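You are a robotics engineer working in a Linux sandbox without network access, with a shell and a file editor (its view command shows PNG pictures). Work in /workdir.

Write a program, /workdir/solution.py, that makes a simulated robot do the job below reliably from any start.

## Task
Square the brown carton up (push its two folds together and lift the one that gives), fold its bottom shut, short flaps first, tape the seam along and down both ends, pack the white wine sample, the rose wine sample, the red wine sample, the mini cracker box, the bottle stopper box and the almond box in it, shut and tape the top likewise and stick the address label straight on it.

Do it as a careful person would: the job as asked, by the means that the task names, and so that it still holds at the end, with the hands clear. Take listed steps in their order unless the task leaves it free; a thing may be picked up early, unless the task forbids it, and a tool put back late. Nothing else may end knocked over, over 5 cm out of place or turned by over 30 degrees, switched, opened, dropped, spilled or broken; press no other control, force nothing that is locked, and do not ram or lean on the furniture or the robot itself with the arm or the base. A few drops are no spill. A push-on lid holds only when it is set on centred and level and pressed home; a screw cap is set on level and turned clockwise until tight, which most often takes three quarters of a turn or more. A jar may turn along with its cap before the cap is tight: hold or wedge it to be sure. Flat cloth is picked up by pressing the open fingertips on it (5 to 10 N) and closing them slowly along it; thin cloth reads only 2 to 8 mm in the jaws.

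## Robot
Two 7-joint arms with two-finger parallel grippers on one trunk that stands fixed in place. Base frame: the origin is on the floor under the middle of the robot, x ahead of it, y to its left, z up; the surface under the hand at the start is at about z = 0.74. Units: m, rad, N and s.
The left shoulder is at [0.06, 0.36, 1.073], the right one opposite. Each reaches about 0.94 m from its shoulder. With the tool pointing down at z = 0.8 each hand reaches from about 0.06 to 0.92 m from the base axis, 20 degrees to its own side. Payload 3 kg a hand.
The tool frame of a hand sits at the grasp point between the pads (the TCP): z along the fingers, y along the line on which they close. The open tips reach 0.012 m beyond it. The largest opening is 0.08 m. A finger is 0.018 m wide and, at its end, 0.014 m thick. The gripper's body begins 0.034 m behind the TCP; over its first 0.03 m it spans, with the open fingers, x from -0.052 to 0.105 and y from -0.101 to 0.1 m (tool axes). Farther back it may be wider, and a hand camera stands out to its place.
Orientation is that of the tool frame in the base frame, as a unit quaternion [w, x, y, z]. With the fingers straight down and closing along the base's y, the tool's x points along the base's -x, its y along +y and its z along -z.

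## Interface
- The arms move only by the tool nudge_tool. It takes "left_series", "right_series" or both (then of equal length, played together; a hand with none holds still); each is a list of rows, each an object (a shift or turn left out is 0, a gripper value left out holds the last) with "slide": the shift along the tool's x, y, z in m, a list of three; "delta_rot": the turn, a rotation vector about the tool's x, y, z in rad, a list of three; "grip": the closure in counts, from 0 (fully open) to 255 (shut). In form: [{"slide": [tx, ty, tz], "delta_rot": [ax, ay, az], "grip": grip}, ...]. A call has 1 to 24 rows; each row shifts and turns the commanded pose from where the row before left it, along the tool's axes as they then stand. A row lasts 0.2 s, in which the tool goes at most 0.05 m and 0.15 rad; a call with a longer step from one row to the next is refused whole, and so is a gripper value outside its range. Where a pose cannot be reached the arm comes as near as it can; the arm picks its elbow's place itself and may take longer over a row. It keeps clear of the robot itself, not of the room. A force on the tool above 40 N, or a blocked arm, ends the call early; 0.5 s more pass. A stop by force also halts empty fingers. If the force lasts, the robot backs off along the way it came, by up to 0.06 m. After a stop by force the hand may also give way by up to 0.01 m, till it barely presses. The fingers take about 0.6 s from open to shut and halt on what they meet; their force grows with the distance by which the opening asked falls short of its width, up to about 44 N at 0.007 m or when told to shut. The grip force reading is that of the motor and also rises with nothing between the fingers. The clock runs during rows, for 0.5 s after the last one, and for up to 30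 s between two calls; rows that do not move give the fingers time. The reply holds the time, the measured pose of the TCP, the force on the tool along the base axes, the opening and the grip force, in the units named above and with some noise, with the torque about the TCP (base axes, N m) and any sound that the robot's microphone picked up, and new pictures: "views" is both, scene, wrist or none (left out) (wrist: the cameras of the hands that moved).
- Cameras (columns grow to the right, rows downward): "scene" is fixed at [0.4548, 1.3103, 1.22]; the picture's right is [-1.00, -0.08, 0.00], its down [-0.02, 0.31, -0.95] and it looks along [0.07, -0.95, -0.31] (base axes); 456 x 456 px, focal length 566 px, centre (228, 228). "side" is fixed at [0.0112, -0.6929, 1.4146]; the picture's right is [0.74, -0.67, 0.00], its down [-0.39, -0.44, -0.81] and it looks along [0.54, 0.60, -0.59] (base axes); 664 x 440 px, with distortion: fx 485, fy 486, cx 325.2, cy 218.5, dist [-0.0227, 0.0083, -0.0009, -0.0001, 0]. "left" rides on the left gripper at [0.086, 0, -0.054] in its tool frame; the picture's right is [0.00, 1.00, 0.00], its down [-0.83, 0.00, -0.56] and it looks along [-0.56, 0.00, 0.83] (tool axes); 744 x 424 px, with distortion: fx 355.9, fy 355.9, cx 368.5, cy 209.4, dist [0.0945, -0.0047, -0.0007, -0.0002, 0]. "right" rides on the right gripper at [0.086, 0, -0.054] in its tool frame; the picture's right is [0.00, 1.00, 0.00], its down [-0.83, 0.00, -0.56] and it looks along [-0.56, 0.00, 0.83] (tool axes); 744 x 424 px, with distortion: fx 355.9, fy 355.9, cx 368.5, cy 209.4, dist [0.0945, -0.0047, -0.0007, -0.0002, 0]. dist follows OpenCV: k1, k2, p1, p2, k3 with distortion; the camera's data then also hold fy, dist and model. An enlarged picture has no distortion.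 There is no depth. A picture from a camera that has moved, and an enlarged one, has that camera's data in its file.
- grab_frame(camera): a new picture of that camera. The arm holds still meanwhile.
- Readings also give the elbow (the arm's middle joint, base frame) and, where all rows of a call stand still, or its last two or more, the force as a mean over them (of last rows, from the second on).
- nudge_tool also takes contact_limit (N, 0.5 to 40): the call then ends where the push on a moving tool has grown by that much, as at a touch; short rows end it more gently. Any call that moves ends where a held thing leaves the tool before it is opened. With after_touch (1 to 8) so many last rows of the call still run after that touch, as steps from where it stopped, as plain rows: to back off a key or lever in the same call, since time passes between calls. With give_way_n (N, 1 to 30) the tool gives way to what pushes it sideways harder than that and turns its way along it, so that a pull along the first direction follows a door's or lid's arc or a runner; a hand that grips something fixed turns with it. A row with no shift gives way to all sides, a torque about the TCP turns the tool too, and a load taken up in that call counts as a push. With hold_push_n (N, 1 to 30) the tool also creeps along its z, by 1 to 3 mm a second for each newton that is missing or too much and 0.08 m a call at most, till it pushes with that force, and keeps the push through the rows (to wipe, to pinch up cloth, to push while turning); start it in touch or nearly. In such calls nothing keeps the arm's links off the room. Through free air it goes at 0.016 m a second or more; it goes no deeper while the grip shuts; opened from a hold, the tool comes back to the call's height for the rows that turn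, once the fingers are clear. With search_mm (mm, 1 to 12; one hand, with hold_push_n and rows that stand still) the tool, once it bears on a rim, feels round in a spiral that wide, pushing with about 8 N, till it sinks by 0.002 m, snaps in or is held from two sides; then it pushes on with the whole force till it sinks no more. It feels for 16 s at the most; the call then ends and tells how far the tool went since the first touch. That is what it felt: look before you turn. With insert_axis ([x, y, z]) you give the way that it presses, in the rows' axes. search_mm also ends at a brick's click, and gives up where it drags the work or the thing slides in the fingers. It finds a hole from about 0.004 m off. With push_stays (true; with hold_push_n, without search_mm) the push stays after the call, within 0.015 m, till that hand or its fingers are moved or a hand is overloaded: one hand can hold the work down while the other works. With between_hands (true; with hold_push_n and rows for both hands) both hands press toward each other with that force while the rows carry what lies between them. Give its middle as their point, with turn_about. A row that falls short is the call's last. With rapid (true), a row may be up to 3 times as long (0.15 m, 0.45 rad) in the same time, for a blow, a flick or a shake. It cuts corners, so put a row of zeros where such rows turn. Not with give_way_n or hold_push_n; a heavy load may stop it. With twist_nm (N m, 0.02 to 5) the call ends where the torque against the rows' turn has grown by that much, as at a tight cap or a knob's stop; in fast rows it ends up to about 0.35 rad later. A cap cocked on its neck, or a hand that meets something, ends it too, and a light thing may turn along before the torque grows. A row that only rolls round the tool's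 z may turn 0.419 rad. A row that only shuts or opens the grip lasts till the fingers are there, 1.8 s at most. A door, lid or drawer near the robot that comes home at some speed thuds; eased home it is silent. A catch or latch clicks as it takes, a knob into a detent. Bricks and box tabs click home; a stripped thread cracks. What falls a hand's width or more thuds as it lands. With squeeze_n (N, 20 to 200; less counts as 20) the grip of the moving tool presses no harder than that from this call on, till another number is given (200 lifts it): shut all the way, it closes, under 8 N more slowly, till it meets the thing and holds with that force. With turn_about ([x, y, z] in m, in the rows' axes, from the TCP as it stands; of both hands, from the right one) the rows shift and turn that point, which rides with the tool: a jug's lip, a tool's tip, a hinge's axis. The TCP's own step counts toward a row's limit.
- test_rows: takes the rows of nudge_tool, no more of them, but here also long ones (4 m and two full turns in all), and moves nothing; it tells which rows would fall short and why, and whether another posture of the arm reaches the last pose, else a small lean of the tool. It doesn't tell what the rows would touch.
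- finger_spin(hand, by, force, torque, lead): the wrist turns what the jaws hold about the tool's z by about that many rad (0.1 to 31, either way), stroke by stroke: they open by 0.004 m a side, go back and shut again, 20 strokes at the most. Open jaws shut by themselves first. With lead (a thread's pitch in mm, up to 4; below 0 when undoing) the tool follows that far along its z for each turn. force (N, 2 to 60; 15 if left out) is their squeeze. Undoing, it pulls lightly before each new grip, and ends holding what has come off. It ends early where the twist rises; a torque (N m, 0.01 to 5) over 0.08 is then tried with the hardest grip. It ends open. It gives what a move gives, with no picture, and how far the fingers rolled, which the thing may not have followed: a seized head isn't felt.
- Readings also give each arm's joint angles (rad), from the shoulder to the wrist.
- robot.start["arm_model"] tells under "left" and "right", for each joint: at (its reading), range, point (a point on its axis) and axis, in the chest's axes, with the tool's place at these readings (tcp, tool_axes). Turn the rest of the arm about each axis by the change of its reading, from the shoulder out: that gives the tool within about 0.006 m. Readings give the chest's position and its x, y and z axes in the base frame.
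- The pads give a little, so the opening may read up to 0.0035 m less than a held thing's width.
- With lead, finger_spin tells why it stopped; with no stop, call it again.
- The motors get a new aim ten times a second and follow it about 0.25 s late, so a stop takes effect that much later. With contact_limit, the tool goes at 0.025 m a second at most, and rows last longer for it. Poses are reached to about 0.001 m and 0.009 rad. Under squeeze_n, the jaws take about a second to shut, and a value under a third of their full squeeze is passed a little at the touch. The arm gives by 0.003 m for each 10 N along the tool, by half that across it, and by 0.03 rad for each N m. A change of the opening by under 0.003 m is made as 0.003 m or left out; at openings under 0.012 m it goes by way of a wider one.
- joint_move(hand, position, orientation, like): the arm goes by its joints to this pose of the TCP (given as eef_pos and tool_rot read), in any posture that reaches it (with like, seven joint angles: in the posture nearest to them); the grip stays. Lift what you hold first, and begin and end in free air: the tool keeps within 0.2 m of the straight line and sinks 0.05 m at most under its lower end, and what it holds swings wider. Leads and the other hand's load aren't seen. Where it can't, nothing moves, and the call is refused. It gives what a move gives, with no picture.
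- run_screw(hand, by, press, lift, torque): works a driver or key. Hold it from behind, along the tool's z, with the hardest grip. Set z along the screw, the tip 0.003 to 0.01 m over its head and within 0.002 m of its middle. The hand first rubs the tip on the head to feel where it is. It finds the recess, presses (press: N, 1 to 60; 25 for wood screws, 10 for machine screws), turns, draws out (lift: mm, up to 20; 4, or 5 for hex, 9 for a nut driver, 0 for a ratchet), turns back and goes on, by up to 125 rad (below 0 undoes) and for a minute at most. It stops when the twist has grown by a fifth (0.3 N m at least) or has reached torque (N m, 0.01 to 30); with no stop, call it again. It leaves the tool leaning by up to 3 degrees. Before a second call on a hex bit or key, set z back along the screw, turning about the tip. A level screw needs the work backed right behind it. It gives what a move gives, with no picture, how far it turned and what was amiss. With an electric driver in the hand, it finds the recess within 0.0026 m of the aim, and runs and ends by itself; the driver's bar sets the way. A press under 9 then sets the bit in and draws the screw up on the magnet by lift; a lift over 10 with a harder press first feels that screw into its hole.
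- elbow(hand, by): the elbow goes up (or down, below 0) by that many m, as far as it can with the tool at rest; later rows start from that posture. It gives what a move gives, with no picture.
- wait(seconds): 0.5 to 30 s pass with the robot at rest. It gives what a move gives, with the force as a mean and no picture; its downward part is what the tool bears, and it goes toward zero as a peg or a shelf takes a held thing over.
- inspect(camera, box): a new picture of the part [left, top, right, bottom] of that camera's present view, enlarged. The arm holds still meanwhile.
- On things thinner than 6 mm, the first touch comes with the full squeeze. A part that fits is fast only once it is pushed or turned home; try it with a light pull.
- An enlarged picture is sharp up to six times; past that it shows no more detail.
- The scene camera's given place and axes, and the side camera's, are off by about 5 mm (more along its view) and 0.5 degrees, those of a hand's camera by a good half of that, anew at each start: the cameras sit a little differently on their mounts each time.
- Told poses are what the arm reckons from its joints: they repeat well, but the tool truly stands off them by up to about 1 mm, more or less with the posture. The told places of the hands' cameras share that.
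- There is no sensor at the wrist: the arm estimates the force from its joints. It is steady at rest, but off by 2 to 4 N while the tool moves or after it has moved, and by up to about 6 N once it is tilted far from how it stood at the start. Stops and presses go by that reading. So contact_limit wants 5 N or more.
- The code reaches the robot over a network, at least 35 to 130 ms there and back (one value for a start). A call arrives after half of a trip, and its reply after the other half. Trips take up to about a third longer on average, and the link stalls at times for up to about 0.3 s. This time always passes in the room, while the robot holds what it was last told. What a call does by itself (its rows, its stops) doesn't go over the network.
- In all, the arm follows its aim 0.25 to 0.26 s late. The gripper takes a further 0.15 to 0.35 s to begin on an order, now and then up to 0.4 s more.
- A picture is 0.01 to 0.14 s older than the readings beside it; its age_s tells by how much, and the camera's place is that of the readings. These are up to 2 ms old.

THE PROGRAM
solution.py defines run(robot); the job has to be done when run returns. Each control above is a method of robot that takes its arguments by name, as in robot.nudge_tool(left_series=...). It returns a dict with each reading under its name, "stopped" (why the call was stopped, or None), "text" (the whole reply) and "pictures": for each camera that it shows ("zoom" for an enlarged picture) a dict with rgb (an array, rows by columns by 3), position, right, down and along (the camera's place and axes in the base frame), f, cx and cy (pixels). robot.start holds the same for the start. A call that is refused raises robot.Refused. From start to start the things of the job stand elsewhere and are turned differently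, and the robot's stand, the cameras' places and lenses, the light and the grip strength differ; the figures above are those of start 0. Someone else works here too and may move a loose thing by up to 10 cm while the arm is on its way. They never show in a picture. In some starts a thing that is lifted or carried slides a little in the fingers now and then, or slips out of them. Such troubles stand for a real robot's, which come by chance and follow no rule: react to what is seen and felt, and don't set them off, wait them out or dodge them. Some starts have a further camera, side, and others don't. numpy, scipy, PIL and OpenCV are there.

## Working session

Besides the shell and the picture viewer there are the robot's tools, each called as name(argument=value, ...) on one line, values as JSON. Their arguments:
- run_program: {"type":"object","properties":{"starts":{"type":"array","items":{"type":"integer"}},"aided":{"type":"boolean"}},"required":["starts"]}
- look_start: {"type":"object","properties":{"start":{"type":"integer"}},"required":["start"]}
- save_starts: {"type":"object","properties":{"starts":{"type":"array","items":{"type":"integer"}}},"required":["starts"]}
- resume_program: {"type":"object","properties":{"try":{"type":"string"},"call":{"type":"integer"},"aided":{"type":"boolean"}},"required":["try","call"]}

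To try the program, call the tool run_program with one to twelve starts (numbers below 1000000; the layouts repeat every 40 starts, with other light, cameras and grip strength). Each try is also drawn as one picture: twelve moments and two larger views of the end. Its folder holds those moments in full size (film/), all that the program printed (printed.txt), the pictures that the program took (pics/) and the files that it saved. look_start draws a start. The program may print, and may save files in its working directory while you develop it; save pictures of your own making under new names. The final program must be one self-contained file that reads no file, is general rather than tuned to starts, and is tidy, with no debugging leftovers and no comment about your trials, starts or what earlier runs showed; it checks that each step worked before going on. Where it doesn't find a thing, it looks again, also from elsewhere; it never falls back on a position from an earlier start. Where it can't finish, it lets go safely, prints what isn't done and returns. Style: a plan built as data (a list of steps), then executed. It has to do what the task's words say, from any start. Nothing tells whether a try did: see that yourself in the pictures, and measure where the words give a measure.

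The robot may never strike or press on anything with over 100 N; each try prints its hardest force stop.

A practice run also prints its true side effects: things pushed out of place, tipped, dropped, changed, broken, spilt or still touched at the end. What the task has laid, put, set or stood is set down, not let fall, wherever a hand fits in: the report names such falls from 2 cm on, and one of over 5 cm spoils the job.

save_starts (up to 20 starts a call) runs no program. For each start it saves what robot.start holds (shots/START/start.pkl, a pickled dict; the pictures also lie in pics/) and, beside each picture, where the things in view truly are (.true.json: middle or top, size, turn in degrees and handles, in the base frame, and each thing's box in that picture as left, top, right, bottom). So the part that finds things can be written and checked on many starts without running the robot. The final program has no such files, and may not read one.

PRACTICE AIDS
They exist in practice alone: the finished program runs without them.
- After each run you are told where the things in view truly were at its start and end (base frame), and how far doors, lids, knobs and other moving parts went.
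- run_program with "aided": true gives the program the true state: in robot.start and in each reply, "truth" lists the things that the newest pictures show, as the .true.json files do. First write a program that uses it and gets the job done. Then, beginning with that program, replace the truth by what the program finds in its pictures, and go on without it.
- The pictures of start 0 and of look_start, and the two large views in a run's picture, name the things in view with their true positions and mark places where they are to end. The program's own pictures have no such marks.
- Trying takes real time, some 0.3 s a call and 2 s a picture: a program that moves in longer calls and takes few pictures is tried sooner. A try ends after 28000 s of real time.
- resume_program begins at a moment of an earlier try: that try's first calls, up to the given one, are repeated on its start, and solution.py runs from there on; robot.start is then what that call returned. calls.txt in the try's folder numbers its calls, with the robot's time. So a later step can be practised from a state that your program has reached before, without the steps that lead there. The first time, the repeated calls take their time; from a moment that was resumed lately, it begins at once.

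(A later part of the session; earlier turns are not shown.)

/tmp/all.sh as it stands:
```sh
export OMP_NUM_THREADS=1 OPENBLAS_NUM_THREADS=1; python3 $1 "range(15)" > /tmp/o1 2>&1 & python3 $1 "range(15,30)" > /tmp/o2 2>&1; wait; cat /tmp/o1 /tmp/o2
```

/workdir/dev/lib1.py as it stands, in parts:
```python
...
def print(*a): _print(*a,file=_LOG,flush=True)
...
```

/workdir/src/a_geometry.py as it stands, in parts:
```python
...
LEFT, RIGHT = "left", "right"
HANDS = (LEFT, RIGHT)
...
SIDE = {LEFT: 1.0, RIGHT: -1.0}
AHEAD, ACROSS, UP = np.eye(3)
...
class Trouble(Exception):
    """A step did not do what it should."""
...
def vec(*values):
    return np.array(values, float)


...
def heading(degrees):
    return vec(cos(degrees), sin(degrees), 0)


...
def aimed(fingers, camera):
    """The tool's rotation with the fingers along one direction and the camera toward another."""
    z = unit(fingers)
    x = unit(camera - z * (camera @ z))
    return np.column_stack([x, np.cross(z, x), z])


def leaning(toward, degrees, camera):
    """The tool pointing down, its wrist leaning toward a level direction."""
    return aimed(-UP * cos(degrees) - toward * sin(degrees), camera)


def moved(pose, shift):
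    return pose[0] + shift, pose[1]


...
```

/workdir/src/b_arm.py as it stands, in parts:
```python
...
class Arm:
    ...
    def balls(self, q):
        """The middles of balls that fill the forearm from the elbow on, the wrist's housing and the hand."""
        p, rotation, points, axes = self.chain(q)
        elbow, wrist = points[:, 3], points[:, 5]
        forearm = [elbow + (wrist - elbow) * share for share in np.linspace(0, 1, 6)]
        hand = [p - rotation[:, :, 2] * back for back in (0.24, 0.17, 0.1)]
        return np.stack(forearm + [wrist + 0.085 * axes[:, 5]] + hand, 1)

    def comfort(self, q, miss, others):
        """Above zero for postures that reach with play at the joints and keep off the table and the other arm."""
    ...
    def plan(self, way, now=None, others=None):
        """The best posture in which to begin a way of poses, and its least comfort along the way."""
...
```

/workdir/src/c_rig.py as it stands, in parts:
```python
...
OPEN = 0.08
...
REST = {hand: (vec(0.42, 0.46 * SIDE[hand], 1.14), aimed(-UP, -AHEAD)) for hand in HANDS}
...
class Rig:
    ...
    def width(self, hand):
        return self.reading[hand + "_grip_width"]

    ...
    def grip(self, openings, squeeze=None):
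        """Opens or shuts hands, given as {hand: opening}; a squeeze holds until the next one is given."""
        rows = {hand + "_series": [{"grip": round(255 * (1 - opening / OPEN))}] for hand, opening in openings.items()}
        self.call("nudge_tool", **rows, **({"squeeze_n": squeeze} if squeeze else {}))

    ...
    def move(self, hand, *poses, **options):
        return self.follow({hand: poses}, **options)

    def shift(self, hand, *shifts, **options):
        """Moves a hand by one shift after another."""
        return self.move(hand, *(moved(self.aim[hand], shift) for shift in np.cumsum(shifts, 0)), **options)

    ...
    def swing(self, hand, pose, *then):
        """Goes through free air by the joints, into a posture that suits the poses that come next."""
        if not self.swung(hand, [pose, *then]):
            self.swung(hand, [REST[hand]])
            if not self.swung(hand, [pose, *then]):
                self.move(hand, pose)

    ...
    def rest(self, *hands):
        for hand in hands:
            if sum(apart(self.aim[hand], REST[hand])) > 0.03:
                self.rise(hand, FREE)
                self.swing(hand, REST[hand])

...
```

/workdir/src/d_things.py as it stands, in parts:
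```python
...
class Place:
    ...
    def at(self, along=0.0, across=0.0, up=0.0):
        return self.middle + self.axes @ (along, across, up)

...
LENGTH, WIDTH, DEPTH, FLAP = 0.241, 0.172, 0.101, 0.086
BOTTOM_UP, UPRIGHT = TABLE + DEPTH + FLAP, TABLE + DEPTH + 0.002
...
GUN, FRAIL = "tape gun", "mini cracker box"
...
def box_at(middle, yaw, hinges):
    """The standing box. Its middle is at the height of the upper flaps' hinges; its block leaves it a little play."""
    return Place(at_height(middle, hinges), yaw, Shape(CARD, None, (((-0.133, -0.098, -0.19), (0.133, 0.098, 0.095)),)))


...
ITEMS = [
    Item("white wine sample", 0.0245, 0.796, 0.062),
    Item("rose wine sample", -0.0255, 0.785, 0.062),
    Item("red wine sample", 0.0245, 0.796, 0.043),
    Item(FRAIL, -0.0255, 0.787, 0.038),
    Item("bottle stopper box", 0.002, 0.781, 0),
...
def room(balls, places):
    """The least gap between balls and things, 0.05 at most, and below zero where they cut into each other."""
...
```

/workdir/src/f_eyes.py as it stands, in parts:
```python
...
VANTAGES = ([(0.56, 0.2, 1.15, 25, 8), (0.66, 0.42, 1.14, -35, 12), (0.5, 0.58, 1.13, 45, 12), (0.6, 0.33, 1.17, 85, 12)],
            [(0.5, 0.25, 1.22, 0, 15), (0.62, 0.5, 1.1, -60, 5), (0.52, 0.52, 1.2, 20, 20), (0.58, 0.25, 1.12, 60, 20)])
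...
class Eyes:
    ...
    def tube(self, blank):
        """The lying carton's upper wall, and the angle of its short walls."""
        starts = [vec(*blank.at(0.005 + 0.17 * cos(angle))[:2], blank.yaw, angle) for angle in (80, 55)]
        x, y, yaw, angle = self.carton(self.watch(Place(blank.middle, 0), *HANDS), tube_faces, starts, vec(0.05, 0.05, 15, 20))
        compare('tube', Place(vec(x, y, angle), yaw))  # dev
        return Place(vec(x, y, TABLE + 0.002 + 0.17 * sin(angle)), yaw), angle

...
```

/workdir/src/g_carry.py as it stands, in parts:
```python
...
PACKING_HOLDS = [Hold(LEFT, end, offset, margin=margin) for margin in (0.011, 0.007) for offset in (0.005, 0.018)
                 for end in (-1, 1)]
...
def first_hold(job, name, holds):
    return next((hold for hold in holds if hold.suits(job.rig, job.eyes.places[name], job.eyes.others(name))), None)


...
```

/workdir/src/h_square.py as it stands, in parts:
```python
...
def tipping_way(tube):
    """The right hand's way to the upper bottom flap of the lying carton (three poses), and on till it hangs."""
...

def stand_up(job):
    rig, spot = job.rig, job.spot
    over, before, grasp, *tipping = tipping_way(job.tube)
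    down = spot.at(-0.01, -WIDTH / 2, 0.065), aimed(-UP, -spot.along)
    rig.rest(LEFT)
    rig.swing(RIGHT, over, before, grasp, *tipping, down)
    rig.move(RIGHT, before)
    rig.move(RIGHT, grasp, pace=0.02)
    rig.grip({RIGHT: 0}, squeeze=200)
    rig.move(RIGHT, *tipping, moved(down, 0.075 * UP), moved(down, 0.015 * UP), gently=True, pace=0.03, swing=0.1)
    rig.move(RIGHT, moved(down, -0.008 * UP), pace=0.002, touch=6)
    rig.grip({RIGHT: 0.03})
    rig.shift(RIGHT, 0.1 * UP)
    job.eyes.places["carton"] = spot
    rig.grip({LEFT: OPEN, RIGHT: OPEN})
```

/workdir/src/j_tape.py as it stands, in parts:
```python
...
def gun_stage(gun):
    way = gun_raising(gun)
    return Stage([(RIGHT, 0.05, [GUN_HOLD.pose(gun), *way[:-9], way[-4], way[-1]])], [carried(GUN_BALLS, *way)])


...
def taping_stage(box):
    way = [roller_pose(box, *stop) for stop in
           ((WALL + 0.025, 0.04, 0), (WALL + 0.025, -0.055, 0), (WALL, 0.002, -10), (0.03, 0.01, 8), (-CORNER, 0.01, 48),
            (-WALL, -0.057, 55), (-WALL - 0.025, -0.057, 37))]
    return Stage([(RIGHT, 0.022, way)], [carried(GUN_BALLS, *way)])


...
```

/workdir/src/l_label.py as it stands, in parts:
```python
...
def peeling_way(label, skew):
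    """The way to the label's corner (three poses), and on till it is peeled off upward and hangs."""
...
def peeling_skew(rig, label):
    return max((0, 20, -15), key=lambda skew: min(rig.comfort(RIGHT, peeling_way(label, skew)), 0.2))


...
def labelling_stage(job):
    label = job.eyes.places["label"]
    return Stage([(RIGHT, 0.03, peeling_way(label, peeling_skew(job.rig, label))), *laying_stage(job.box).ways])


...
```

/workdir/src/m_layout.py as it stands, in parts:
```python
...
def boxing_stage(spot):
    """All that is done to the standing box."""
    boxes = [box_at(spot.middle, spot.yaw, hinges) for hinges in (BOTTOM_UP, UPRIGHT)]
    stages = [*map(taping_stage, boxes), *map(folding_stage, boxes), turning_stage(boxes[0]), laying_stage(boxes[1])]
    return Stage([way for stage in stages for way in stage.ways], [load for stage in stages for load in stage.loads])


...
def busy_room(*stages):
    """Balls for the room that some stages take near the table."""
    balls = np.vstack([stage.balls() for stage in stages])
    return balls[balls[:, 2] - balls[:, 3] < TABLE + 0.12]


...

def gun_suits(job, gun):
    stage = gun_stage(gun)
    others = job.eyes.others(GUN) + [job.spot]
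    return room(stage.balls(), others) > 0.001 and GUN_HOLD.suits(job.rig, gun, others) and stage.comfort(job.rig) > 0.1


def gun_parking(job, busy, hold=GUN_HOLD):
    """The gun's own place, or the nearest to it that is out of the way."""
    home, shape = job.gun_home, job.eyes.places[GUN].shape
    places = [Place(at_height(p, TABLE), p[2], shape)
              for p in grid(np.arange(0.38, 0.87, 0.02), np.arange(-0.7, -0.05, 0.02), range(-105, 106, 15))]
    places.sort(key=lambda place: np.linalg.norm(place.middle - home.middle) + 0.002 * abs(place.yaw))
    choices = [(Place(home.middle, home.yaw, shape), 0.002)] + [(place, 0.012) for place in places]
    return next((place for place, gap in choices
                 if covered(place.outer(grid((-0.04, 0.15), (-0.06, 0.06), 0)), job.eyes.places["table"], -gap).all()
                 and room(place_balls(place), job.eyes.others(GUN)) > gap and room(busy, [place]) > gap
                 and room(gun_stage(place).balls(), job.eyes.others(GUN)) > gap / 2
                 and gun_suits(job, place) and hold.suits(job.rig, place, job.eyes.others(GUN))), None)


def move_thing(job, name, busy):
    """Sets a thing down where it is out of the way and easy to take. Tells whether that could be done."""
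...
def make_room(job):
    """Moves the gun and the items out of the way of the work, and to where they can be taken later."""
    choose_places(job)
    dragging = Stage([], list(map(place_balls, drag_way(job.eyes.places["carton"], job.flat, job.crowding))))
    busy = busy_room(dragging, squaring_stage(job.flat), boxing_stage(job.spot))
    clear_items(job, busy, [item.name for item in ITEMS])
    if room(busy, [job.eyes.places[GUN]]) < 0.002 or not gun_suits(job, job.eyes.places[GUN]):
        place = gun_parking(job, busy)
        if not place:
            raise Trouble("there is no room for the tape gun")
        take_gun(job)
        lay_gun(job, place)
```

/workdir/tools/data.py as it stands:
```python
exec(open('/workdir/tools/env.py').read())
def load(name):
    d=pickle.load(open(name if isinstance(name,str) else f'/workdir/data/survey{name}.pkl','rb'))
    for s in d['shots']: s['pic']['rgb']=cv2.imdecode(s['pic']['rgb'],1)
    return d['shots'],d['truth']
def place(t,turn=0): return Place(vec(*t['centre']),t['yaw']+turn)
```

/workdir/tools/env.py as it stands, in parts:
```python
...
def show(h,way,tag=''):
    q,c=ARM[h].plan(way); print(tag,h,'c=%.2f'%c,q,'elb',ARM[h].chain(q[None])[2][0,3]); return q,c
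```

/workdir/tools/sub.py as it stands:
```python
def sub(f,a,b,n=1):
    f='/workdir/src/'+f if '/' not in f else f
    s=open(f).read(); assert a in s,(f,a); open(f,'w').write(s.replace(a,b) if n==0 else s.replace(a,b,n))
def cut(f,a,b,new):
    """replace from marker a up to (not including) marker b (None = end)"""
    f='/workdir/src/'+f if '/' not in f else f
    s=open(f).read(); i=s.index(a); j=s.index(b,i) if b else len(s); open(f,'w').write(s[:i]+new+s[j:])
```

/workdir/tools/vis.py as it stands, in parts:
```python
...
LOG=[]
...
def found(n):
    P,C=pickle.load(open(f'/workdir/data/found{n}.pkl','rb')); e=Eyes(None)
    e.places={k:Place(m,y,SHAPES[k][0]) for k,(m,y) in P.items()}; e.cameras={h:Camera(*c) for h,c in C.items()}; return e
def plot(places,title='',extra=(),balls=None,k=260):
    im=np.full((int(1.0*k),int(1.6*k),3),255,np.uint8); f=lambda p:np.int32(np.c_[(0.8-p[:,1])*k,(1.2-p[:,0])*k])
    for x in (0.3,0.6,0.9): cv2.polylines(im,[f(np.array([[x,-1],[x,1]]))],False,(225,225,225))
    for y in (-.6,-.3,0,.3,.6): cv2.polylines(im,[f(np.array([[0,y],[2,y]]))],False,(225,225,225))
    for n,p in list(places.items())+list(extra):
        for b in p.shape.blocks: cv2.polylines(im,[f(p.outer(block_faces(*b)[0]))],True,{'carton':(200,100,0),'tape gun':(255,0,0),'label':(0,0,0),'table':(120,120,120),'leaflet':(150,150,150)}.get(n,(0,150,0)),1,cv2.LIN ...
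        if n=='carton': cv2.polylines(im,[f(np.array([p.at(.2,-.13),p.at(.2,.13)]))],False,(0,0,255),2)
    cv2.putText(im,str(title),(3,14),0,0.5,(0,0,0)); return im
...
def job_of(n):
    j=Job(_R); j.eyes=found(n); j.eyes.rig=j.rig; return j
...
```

```bash
cd /workdir && python3 - <<'E'
exec(open('/workdir/tools/sub.py').read())
sub('m_layout.py','''def gun_suits(job, gun):
    stage = gun_stage(gun)
    others = job.eyes.others(GUN) + [job.spot]
''','''def gun_suits(job, gun, *more):
    """Whether the right hand can take the gun up from a place, among the things on the table and some more."""
    stage, others = gun_stage(gun), [*job.eyes.others(GUN), *more]
''')
sub('m_layout.py','gun_suits(job, place) and','gun_suits(job, place, job.spot) and')
sub('m_layout.py','not gun_suits(job, job.eyes.places[GUN]):','not gun_suits(job, job.eyes.places[GUN], job.spot):')
cut('h_square.py','def stand_up',None,'''def stand_up(job):
    rig, spot = job.rig, job.spot
    tube, job.tube = job.tube or job.eyes.tube(job.eyes.places["carton"])[0], None
    over, before, grasp, *tipping = tipping_way(tube)
    down = spot.at(-0.01, -WIDTH / 2, 0.065), aimed(-UP, -spot.along)
    rig.grip({LEFT: OPEN, RIGHT: 0.048})
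    rig.rest(LEFT)
    rig.swing(RIGHT, over, before, grasp, *tipping, down)
    rig.move(RIGHT, before)
    rig.move(RIGHT, grasp, pace=0.02)
    rig.grip({RIGHT: 0}, squeeze=200)
    try:
        if rig.width(RIGHT) < 0.0012:
            raise Trouble("the flap was not caught")
        rig.move(RIGHT, *tipping, moved(down, 0.075 * UP), moved(down, 0.015 * UP), gently=True, pace=0.03, swing=0.1)
        rig.move(RIGHT, moved(down, -0.008 * UP), pace=0.002, touch=6)
    finally:
        rig.grip({RIGHT: 0.03})
    job.eyes.places["carton"] = spot
    rig.shift(RIGHT, 0.1 * UP)
''')
E
cat > /tmp/p3.py <<'E'
exec(open('/workdir/tools/vis.py').read())
def take(job,name,holds,then=None):
    h=first_hold(job,name,holds); job.held=h and (name,h); return h
def carry(job,place):
    name,h=job.held; out.append(name[:3]+('' if h.pitch==h.roll==0 else '/%d/%d'%(h.pitch,h.roll))+'R'*(h.hand==RIGHT)); job.eyes.places[name]=place
def take_gun(job):
    if not gun_suits(job,job.eyes.places[GUN]): out.append('UNSUITED'); move_thing(job, GUN, busy_room(taping_stage(job.spot)))
def lay_gun(job,p):
    if not p: out.append('NOPARK'); return
    if np.linalg.norm(p.middle-job.eyes.places[GUN].middle)>0: out.append('GUN %.2f %.2f %.0f'%(*p.middle[:2],p.yaw)+' home'*int(np.linalg.norm(p.middle-job.gun_home.middle)==0))
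    job.eyes.places[GUN]=p
for n in eval(sys.argv[1]):
    j=job_of(n); t0=time.time(); LOG.clear(); out=[]; P=j.eyes.places; j.gun_home=P[GUN]
    try:
        make_room(j); out[:0]=['%.2f %.2f %.0f'%(*l[1][0],l[1][1]) for l in LOG if 'best' in l[0]]
        cv2.imwrite(f'/tmp/lay{n}.png',plot(P,n,[('carton',j.flat),('box',j.spot)],k=230))
        P['carton']=j.spot; out.append('|'); take_gun(j); lay_gun(j,gun_parking(j,busy_room(boxing_stage(j.spot))))
        P['carton']=box_at(j.spot.middle,j.spot.yaw,UPRIGHT)
        for i in ITEMS:
            if not first_hold(j,i.name,PACKING_HOLDS): out.append('NOHOLD')
            del P[i.name]
        out.append('|'); take_gun(j); lay_gun(j,gun_parking(j,busy_room(labelling_stage(j))))
        s=labelling_stage(j); out.append('lab %d c%.2f r%.3f'%(peeling_skew(j.rig,P['label']),s.comfort(j.rig,-9),room(s.balls(),j.eyes.others('label','carton'))))
    except Trouble as t: out.append(t)
    print(n,'%.0fs'%(time.time()-t0),*out,flush=True)
E
cp /tmp/p3.py /tmp/all.sh /tmp/v5.py tools/; sh /tmp/all.sh /tmp/p3.py | cut -c1-170; python3 - <<'E'
exec(open('/workdir/tools/env.py').read())
for V in VANTAGES:
  for h in HANDS:
    show(h,[REST[h]]+[(vec(x,SIDE[h]*y,z),leaning(heading(SIDE[h]*yaw),t,-heading(SIDE[h]*yaw))) for x,y,z,yaw,t in V]+[REST[h]])
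side = vec(0.52, -0.13, 1.02), aimed(ACROSS, UP)
turning = [(side[0] + 0.014 * ACROSS + 0.1 * UP, aimed(-UP, heading(yaw))) for yaw in (90, 135, 180, 225, 270)]
show(LEFT,[moved(turning[0], 0.06 * UP + 0.15 * ACROSS),moved(turning[0], 0.06 * UP),*turning]); show(RIGHT,[side,moved(side,-0.1*ACROSS)])
E
```

```text
0 5s 0.53 0.16 0 0.56 0.08 -100 whi ros | | lab 0 c0.45 r0.033
1 10s 0.53 0.10 0 0.58 -0.02 -100 whi ros red | | lab 0 c0.45 r0.050
2 8s 0.55 0.10 0 0.56 0.04 -100 bot/-15/0 alm/0/-15 | | lab 0 c0.45 r0.042
3 6s 0.53 0.12 5 0.56 0.12 -90 red | | lab 0 c0.45 r0.042
4 4s 0.55 0.10 0 0.60 -0.02 -80 alm | | lab 20 c-0.31 r0.050
5 12s 0.57 0.16 0 0.58 0.10 -80 red/-15/-15 | | lab 0 c0.45 r0.050
6 9s 0.53 0.08 0 0.56 0.04 -90 whi ros | | lab 0 c0.45 r0.033
7 6s 0.53 0.10 0 0.58 -0.04 -100 ros/15/-15 bot | | lab 0 c0.45 r0.050
8 6s 0.53 0.10 0 0.52 0.14 -90 whi | | lab 0 c0.45 r0.045
9 9s 0.53 0.10 0 0.52 0.14 -90 whi ros/-15/0 bot | | lab 20 c0.45 r0.042
10 4s 0.53 0.10 0 0.62 0.10 -70 | | lab 0 c0.45 r0.026
11 7s 0.53 0.10 0 0.58 0.02 -100 whi bot | | lab 0 c0.45 r0.046
12 10s 0.53 0.06 0 0.58 -0.02 -90 whi ros bot alm | | lab 20 c-1.76 r0.047
13 9s 0.53 0.06 -10 0.58 0.02 -90 ros bot/0/-15 alm | | lab 0 c0.45 r0.050
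14 6s 0.55 0.22 0 0.58 0.04 -80 GUN 0.58 -0.36 0 | GUN 0.72 -0.03 -7 home | lab 0 c0.45 r0.050
15 6s 0.57 0.16 0 0.62 0.06 -90 whi ros min | | lab 20 c0.30 r0.050
16 7s 0.53 0.10 0 0.58 0.04 -70 min/-15/0 bot | | lab 0 c0.45 r0.027
17 5s 0.55 0.10 0 0.58 0.06 -90 min | | lab 0 c0.45 r0.047
18 8s 0.55 0.06 -5 0.58 -0.02 -90 whi ros red alm | | lab 0 c0.45 r0.050
19 5s 0.53 0.10 0 0.60 0.10 -80 ros | | lab 0 c0.45 r0.026
20 6s 0.57 0.02 0 0.58 -0.06 -90 red/-15/0 min bot | | lab 0 c0.45 r0.050
21 7s 0.61 0.10 -5 0.64 0.08 -80 whi ros | | lab 0 c0.45 r0.050
22 6s 0.53 0.12 0 0.50 0.14 -80 whi ros alm | | lab 0 c0.45 r0.042
23 5s 0.53 0.10 0 0.50 0.06 -90 whi | | lab 0 c0.45 r0.042
24 4s 0.53 0.18 -5 0.58 0.12 -70 GUN 0.78 -0.14 0 | GUN 0.64 -0.04 12 home | lab 0 c0.45 r0.043
25 23s 0.59 0.10 0 0.60 0.00 -90 whi redR red ros | | lab 0 c0.45 r0.050
26 8s 0.57 0.16 0 0.60 0.04 -80 red/0/-15 bot | | lab 20 c-6.80 r0.050
27 21s 0.57 0.02 -5 0.58 0.02 -100 ros red/-45/-15 | | lab 0 c0.45 r0.028
28 6s 0.53 0.12 0 0.62 0.00 -90 ros min bot | | lab 0 c0.45 r0.050
29 8s 0.55 0.20 0 0.60 0.02 -80 whi GUN 0.60 -0.38 0 | GUN 0.79 -0.05 -1 home | lab 0 c0.45 r0.050
 left c=0.45 [-0.262 -0.585 -0.008  2.456 -0.005  1.27  -0.268] elb [-0.042  0.333  1.382]
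 right c=0.45 [-0.262 -0.585 -0.007  2.456 -0.004  1.27  -0.267] elb [-0.042 -0.333  1.382]
 left c=0.45 [-0.262 -0.585 -0.008  2.456 -0.005  1.27  -0.268] elb [-0.042  0.333  1.382]
 right c=0.45 [-0.262 -0.585 -0.007  2.456 -0.004  1.27  -0.267] elb [-0.042 -0.333  1.382]
 left c=-0.02 [ 1.394  0.001 -0.779  1.786  0.001  1.355 -0.955] elb [0.128 0.312 1.389]
 right c=0.45 [0.048 0.168 0.009 2.397 1.617 1.539 0.576] elb [ 0.194 -0.353  1.371]
```

```bash
cd /workdir && cat > /tmp/l1.py <<'E'
exec(open('/workdir/tools/vis.py').read())
print([(n,*np.round(found(n).places['label'].middle[:2],2).tolist(),round(found(n).places['label'].yaw)) for n in range(30)])
for n in (4,12,26,15,9):
    L=found(n).places['label']; print(n,L.middle[:2],'%.0f'%L.yaw)
    for sk in (-15,0,20,35,50):
        w=peeling_way(L,sk); print('  ',sk,'%.2f'%ARM[RIGHT].plan(w)[1],np.round([ARM[RIGHT].plan([p])[1] for p in w],2))
for x,y,z in ((.52,-.13,1.02),(.48,-.1,1.0),(.46,-.13,.99),(.46,-.2,.99),(.44,-.2,.99)):
  side = vec(x,y,z), aimed(ACROSS, UP)
  for ys in ((90, 135, 180, 225, 270),(90,45,0,-45,-90)):
    turning = [(side[0] + 0.014 * ACROSS + 0.1 * UP, aimed(-UP, heading(yaw))) for yaw in ys]
    show(LEFT,[moved(turning[0], 0.06 * UP + 0.15 * ACROSS),moved(turning[0], 0.05 * UP),*turning],(x,y,z))
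  show(RIGHT,[side,moved(side,-0.1*ACROSS)])
E
python3 /tmp/l1.py
```

```text
[(0, 0.43, -0.46, 27), (1, 0.58, -0.61, 3), (2, 0.51, -0.45, -8), (3, 0.65, -0.34, 5), (4, 0.77, -0.51, -9), (5, 0.76, -0.42, -5), (6, 0.53, -0.54, -37), (7, 0.54, -0.58, 0), (8, 0.54, -0.38, 28), (9, 0.76, -0.32, 8), (10, 0.45, -0.37, -11), (11, 0.66, -0.5, 1), (12, 0.6, -0.55, 36), (13, 0.51, -0.57, -24), (14, 0.72, -0.25, 13), (15, 0.73, -0.42, 8), (16, 0.55, -0.45, 2), (17, 0.67, -0.42, 5), (18, 0.66, -0.57, -18), (19, 0.61, -0.43, -24), (20, 0.51, -0.61, 0), (21, 0.68, -0.41, 0), (22, 0.66, -0.34, 12), (23, 0.56, -0.43, 29), (24, 0.57, -0.25, -6), (25, 0.58, -0.61, -7), (26, 0.73, -0.45, 27), (27, 0.51, -0.54, -14), (28, 0.65, -0.5, 2), (29, 0.75, -0.3, -14)]
4 [ 0.766 -0.505] -9
   -15 -3.32 [ 0.45 -0.27  0.45 -2.02 -1.97 -1.44 -2.8  -1.87]
   0 -1.18 [ 0.45  0.45  0.45  0.45  0.44  0.45  0.16 -1.4 ]
   20 -0.31 [ 0.45  0.45  0.45  0.45  0.45  0.45  0.45 -0.51]
   35 0.21 [0.45 0.45 0.45 0.45 0.45 0.45 0.45 0.19]
   50 0.45 [0.45 0.45 0.45 0.45 0.45 0.45 0.45 0.45]
12 [ 0.6   -0.546] 36
   -15 -8.55 [-3.02 -3.29  0.37 -3.29 -6.82 -6.6  -6.23 -4.08]
   0 -4.30 [-0.83 -1.41  0.45 -0.59 -3.07 -3.16 -3.41 -3.79]
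   20 -1.76 [ 0.45  0.45  0.45  0.45  0.45  0.45  0.45 -1.59]
   35 0.45 [0.45 0.45 0.45 0.45 0.45 0.45 0.45 0.45]
   50 0.45 [0.45 0.45 0.45 0.45 0.45 0.45 0.45 0.45]
26 [ 0.732 -0.449] 27
   -15 -11.55 [ -7.28  -8.1   -4.5   -8.95 -10.38  -9.67  -9.77  -8.07]
   0 -8.62 [-3.56 -4.48 -1.26 -4.85 -6.16 -6.16 -7.11 -7.85]
   20 -6.80 [ 0.45  0.45  0.45  0.45  0.16 -0.3  -2.56 -6.35]
   35 -4.85 [ 0.45  0.45  0.45  0.45  0.45  0.45  0.45 -4.91]
   50 -2.26 [ 0.45  0.45  0.45  0.45  0.45  0.45  0.45 -2.34]
15 [ 0.727 -0.418] 8
   -15 -2.88 [ 0.45 -0.29  0.45 -1.77 -2.13 -1.54 -2.73 -1.34]
   0 -1.05 [ 0.45  0.45  0.45  0.45  0.43  0.44  0.29 -0.78]
   20 0.30 [0.45 0.45 0.45 0.45 0.45 0.45 0.45 0.31]
   35 0.45 [0.45 0.45 0.45 0.45 0.45 0.45 0.45 0.45]
   50 0.45 [0.45 0.45 0.45 0.45 0.45 0.45 0.45 0.45]
9 [ 0.758 -0.315] 8
   -15 -2.44 [ 0.45  0.31  0.45 -1.16 -1.39 -0.94 -1.68 -0.67]
   0 -0.26 [ 0.45  0.45  0.45  0.45  0.45  0.45  0.42 -0.23]
   20 0.45 [0.45 0.45 0.45 0.45 0.45 0.45 0.45 0.45]
   35 0.45 [0.45 0.45 0.45 0.45 0.45 0.45 0.45 0.45]
   50 0.45 [0.45 0.45 0.45 0.45 0.45 0.45 0.45 0.45]
(0.52, -0.13, 1.02) left c=-0.02 [ 1.394  0.001 -0.779  1.786  0.001  1.355 -0.955] elb [0.128 0.312 1.389]
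(0.52, -0.13, 1.02) left c=0.29 [-0.721  0.756  1.791  1.736 -0.734  1.599 -0.448] elb [0.266 0.434 1.315]
 right c=0.45 [0.048 0.168 0.009 2.397 1.617 1.539 0.576] elb [ 0.194 -0.353  1.371]
(0.48, -0.1, 1.0) left c=0.06 [-0.611 -0.361  1.077  2.     0.326  1.331 -1.213] elb [0.04  0.257 1.382]
(0.48, -0.1, 1.0) left c=0.39 [-0.926  0.807  1.942  1.958 -0.738  1.552 -0.396] elb [0.246 0.479 1.313]
 right c=0.45 [0.095 0.138 0.046 2.503 1.691 1.498 0.496] elb [ 0.184 -0.345  1.375]
(0.46, -0.13, 0.99) left c=-0.01 [-0.544 -0.346  1.093  2.016  0.318  1.303 -1.134] elb [0.037 0.26  1.383]
(0.46, -0.13, 0.99) left c=0.45 [-0.831  0.847  1.929  1.968 -0.778  1.556 -0.302] elb [0.264 0.468 1.304]
 right c=0.45 [0.048 0.116 0.016 2.569 1.628 1.541 0.456] elb [ 0.178 -0.353  1.377]
(0.46, -0.2, 0.99) left c=-0.18 [-0.902 -0.414  1.482  1.844  0.422  1.357 -1.094] elb [0.05  0.214 1.365]
(0.46, -0.2, 0.99) left c=0.42 [-0.547  0.863  1.803  1.8   -0.832  1.593 -0.223] elb [0.296 0.409 1.293]
 right c=0.45 [-0.045  0.121 -0.084  2.561  1.46   1.637  0.455] elb [ 0.18  -0.373  1.377]
(0.44, -0.2, 0.99) left c=-0.18 [-0.589 -0.189  1.312  1.91   0.191  1.286 -0.907] elb [0.072 0.272 1.387]
(0.44, -0.2, 0.99) left c=0.45 [-0.567  0.882  1.847  1.85  -0.837  1.599 -0.178] elb [0.296 0.416 1.291]
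 right c=0.42 [-0.048  0.078 -0.087  2.621  1.451  1.635  0.438] elb [ 0.166 -0.373  1.381]
```

```bash
cd /workdir && wc -l src/*.py
```

```text
  108 src/a_geometry.py
   86 src/b_arm.py
  154 src/c_rig.py
  218 src/d_things.py
  178 src/e_views.py
  209 src/f_eyes.py
  110 src/g_carry.py
  140 src/h_square.py
  107 src/i_flaps.py
  155 src/j_tape.py
  140 src/k_pack.py
   93 src/l_label.py
  136 src/m_layout.py
   93 src/x_plan.py
    9 src/y_run.py
  113 src/z_dev.py
 2049 total
```

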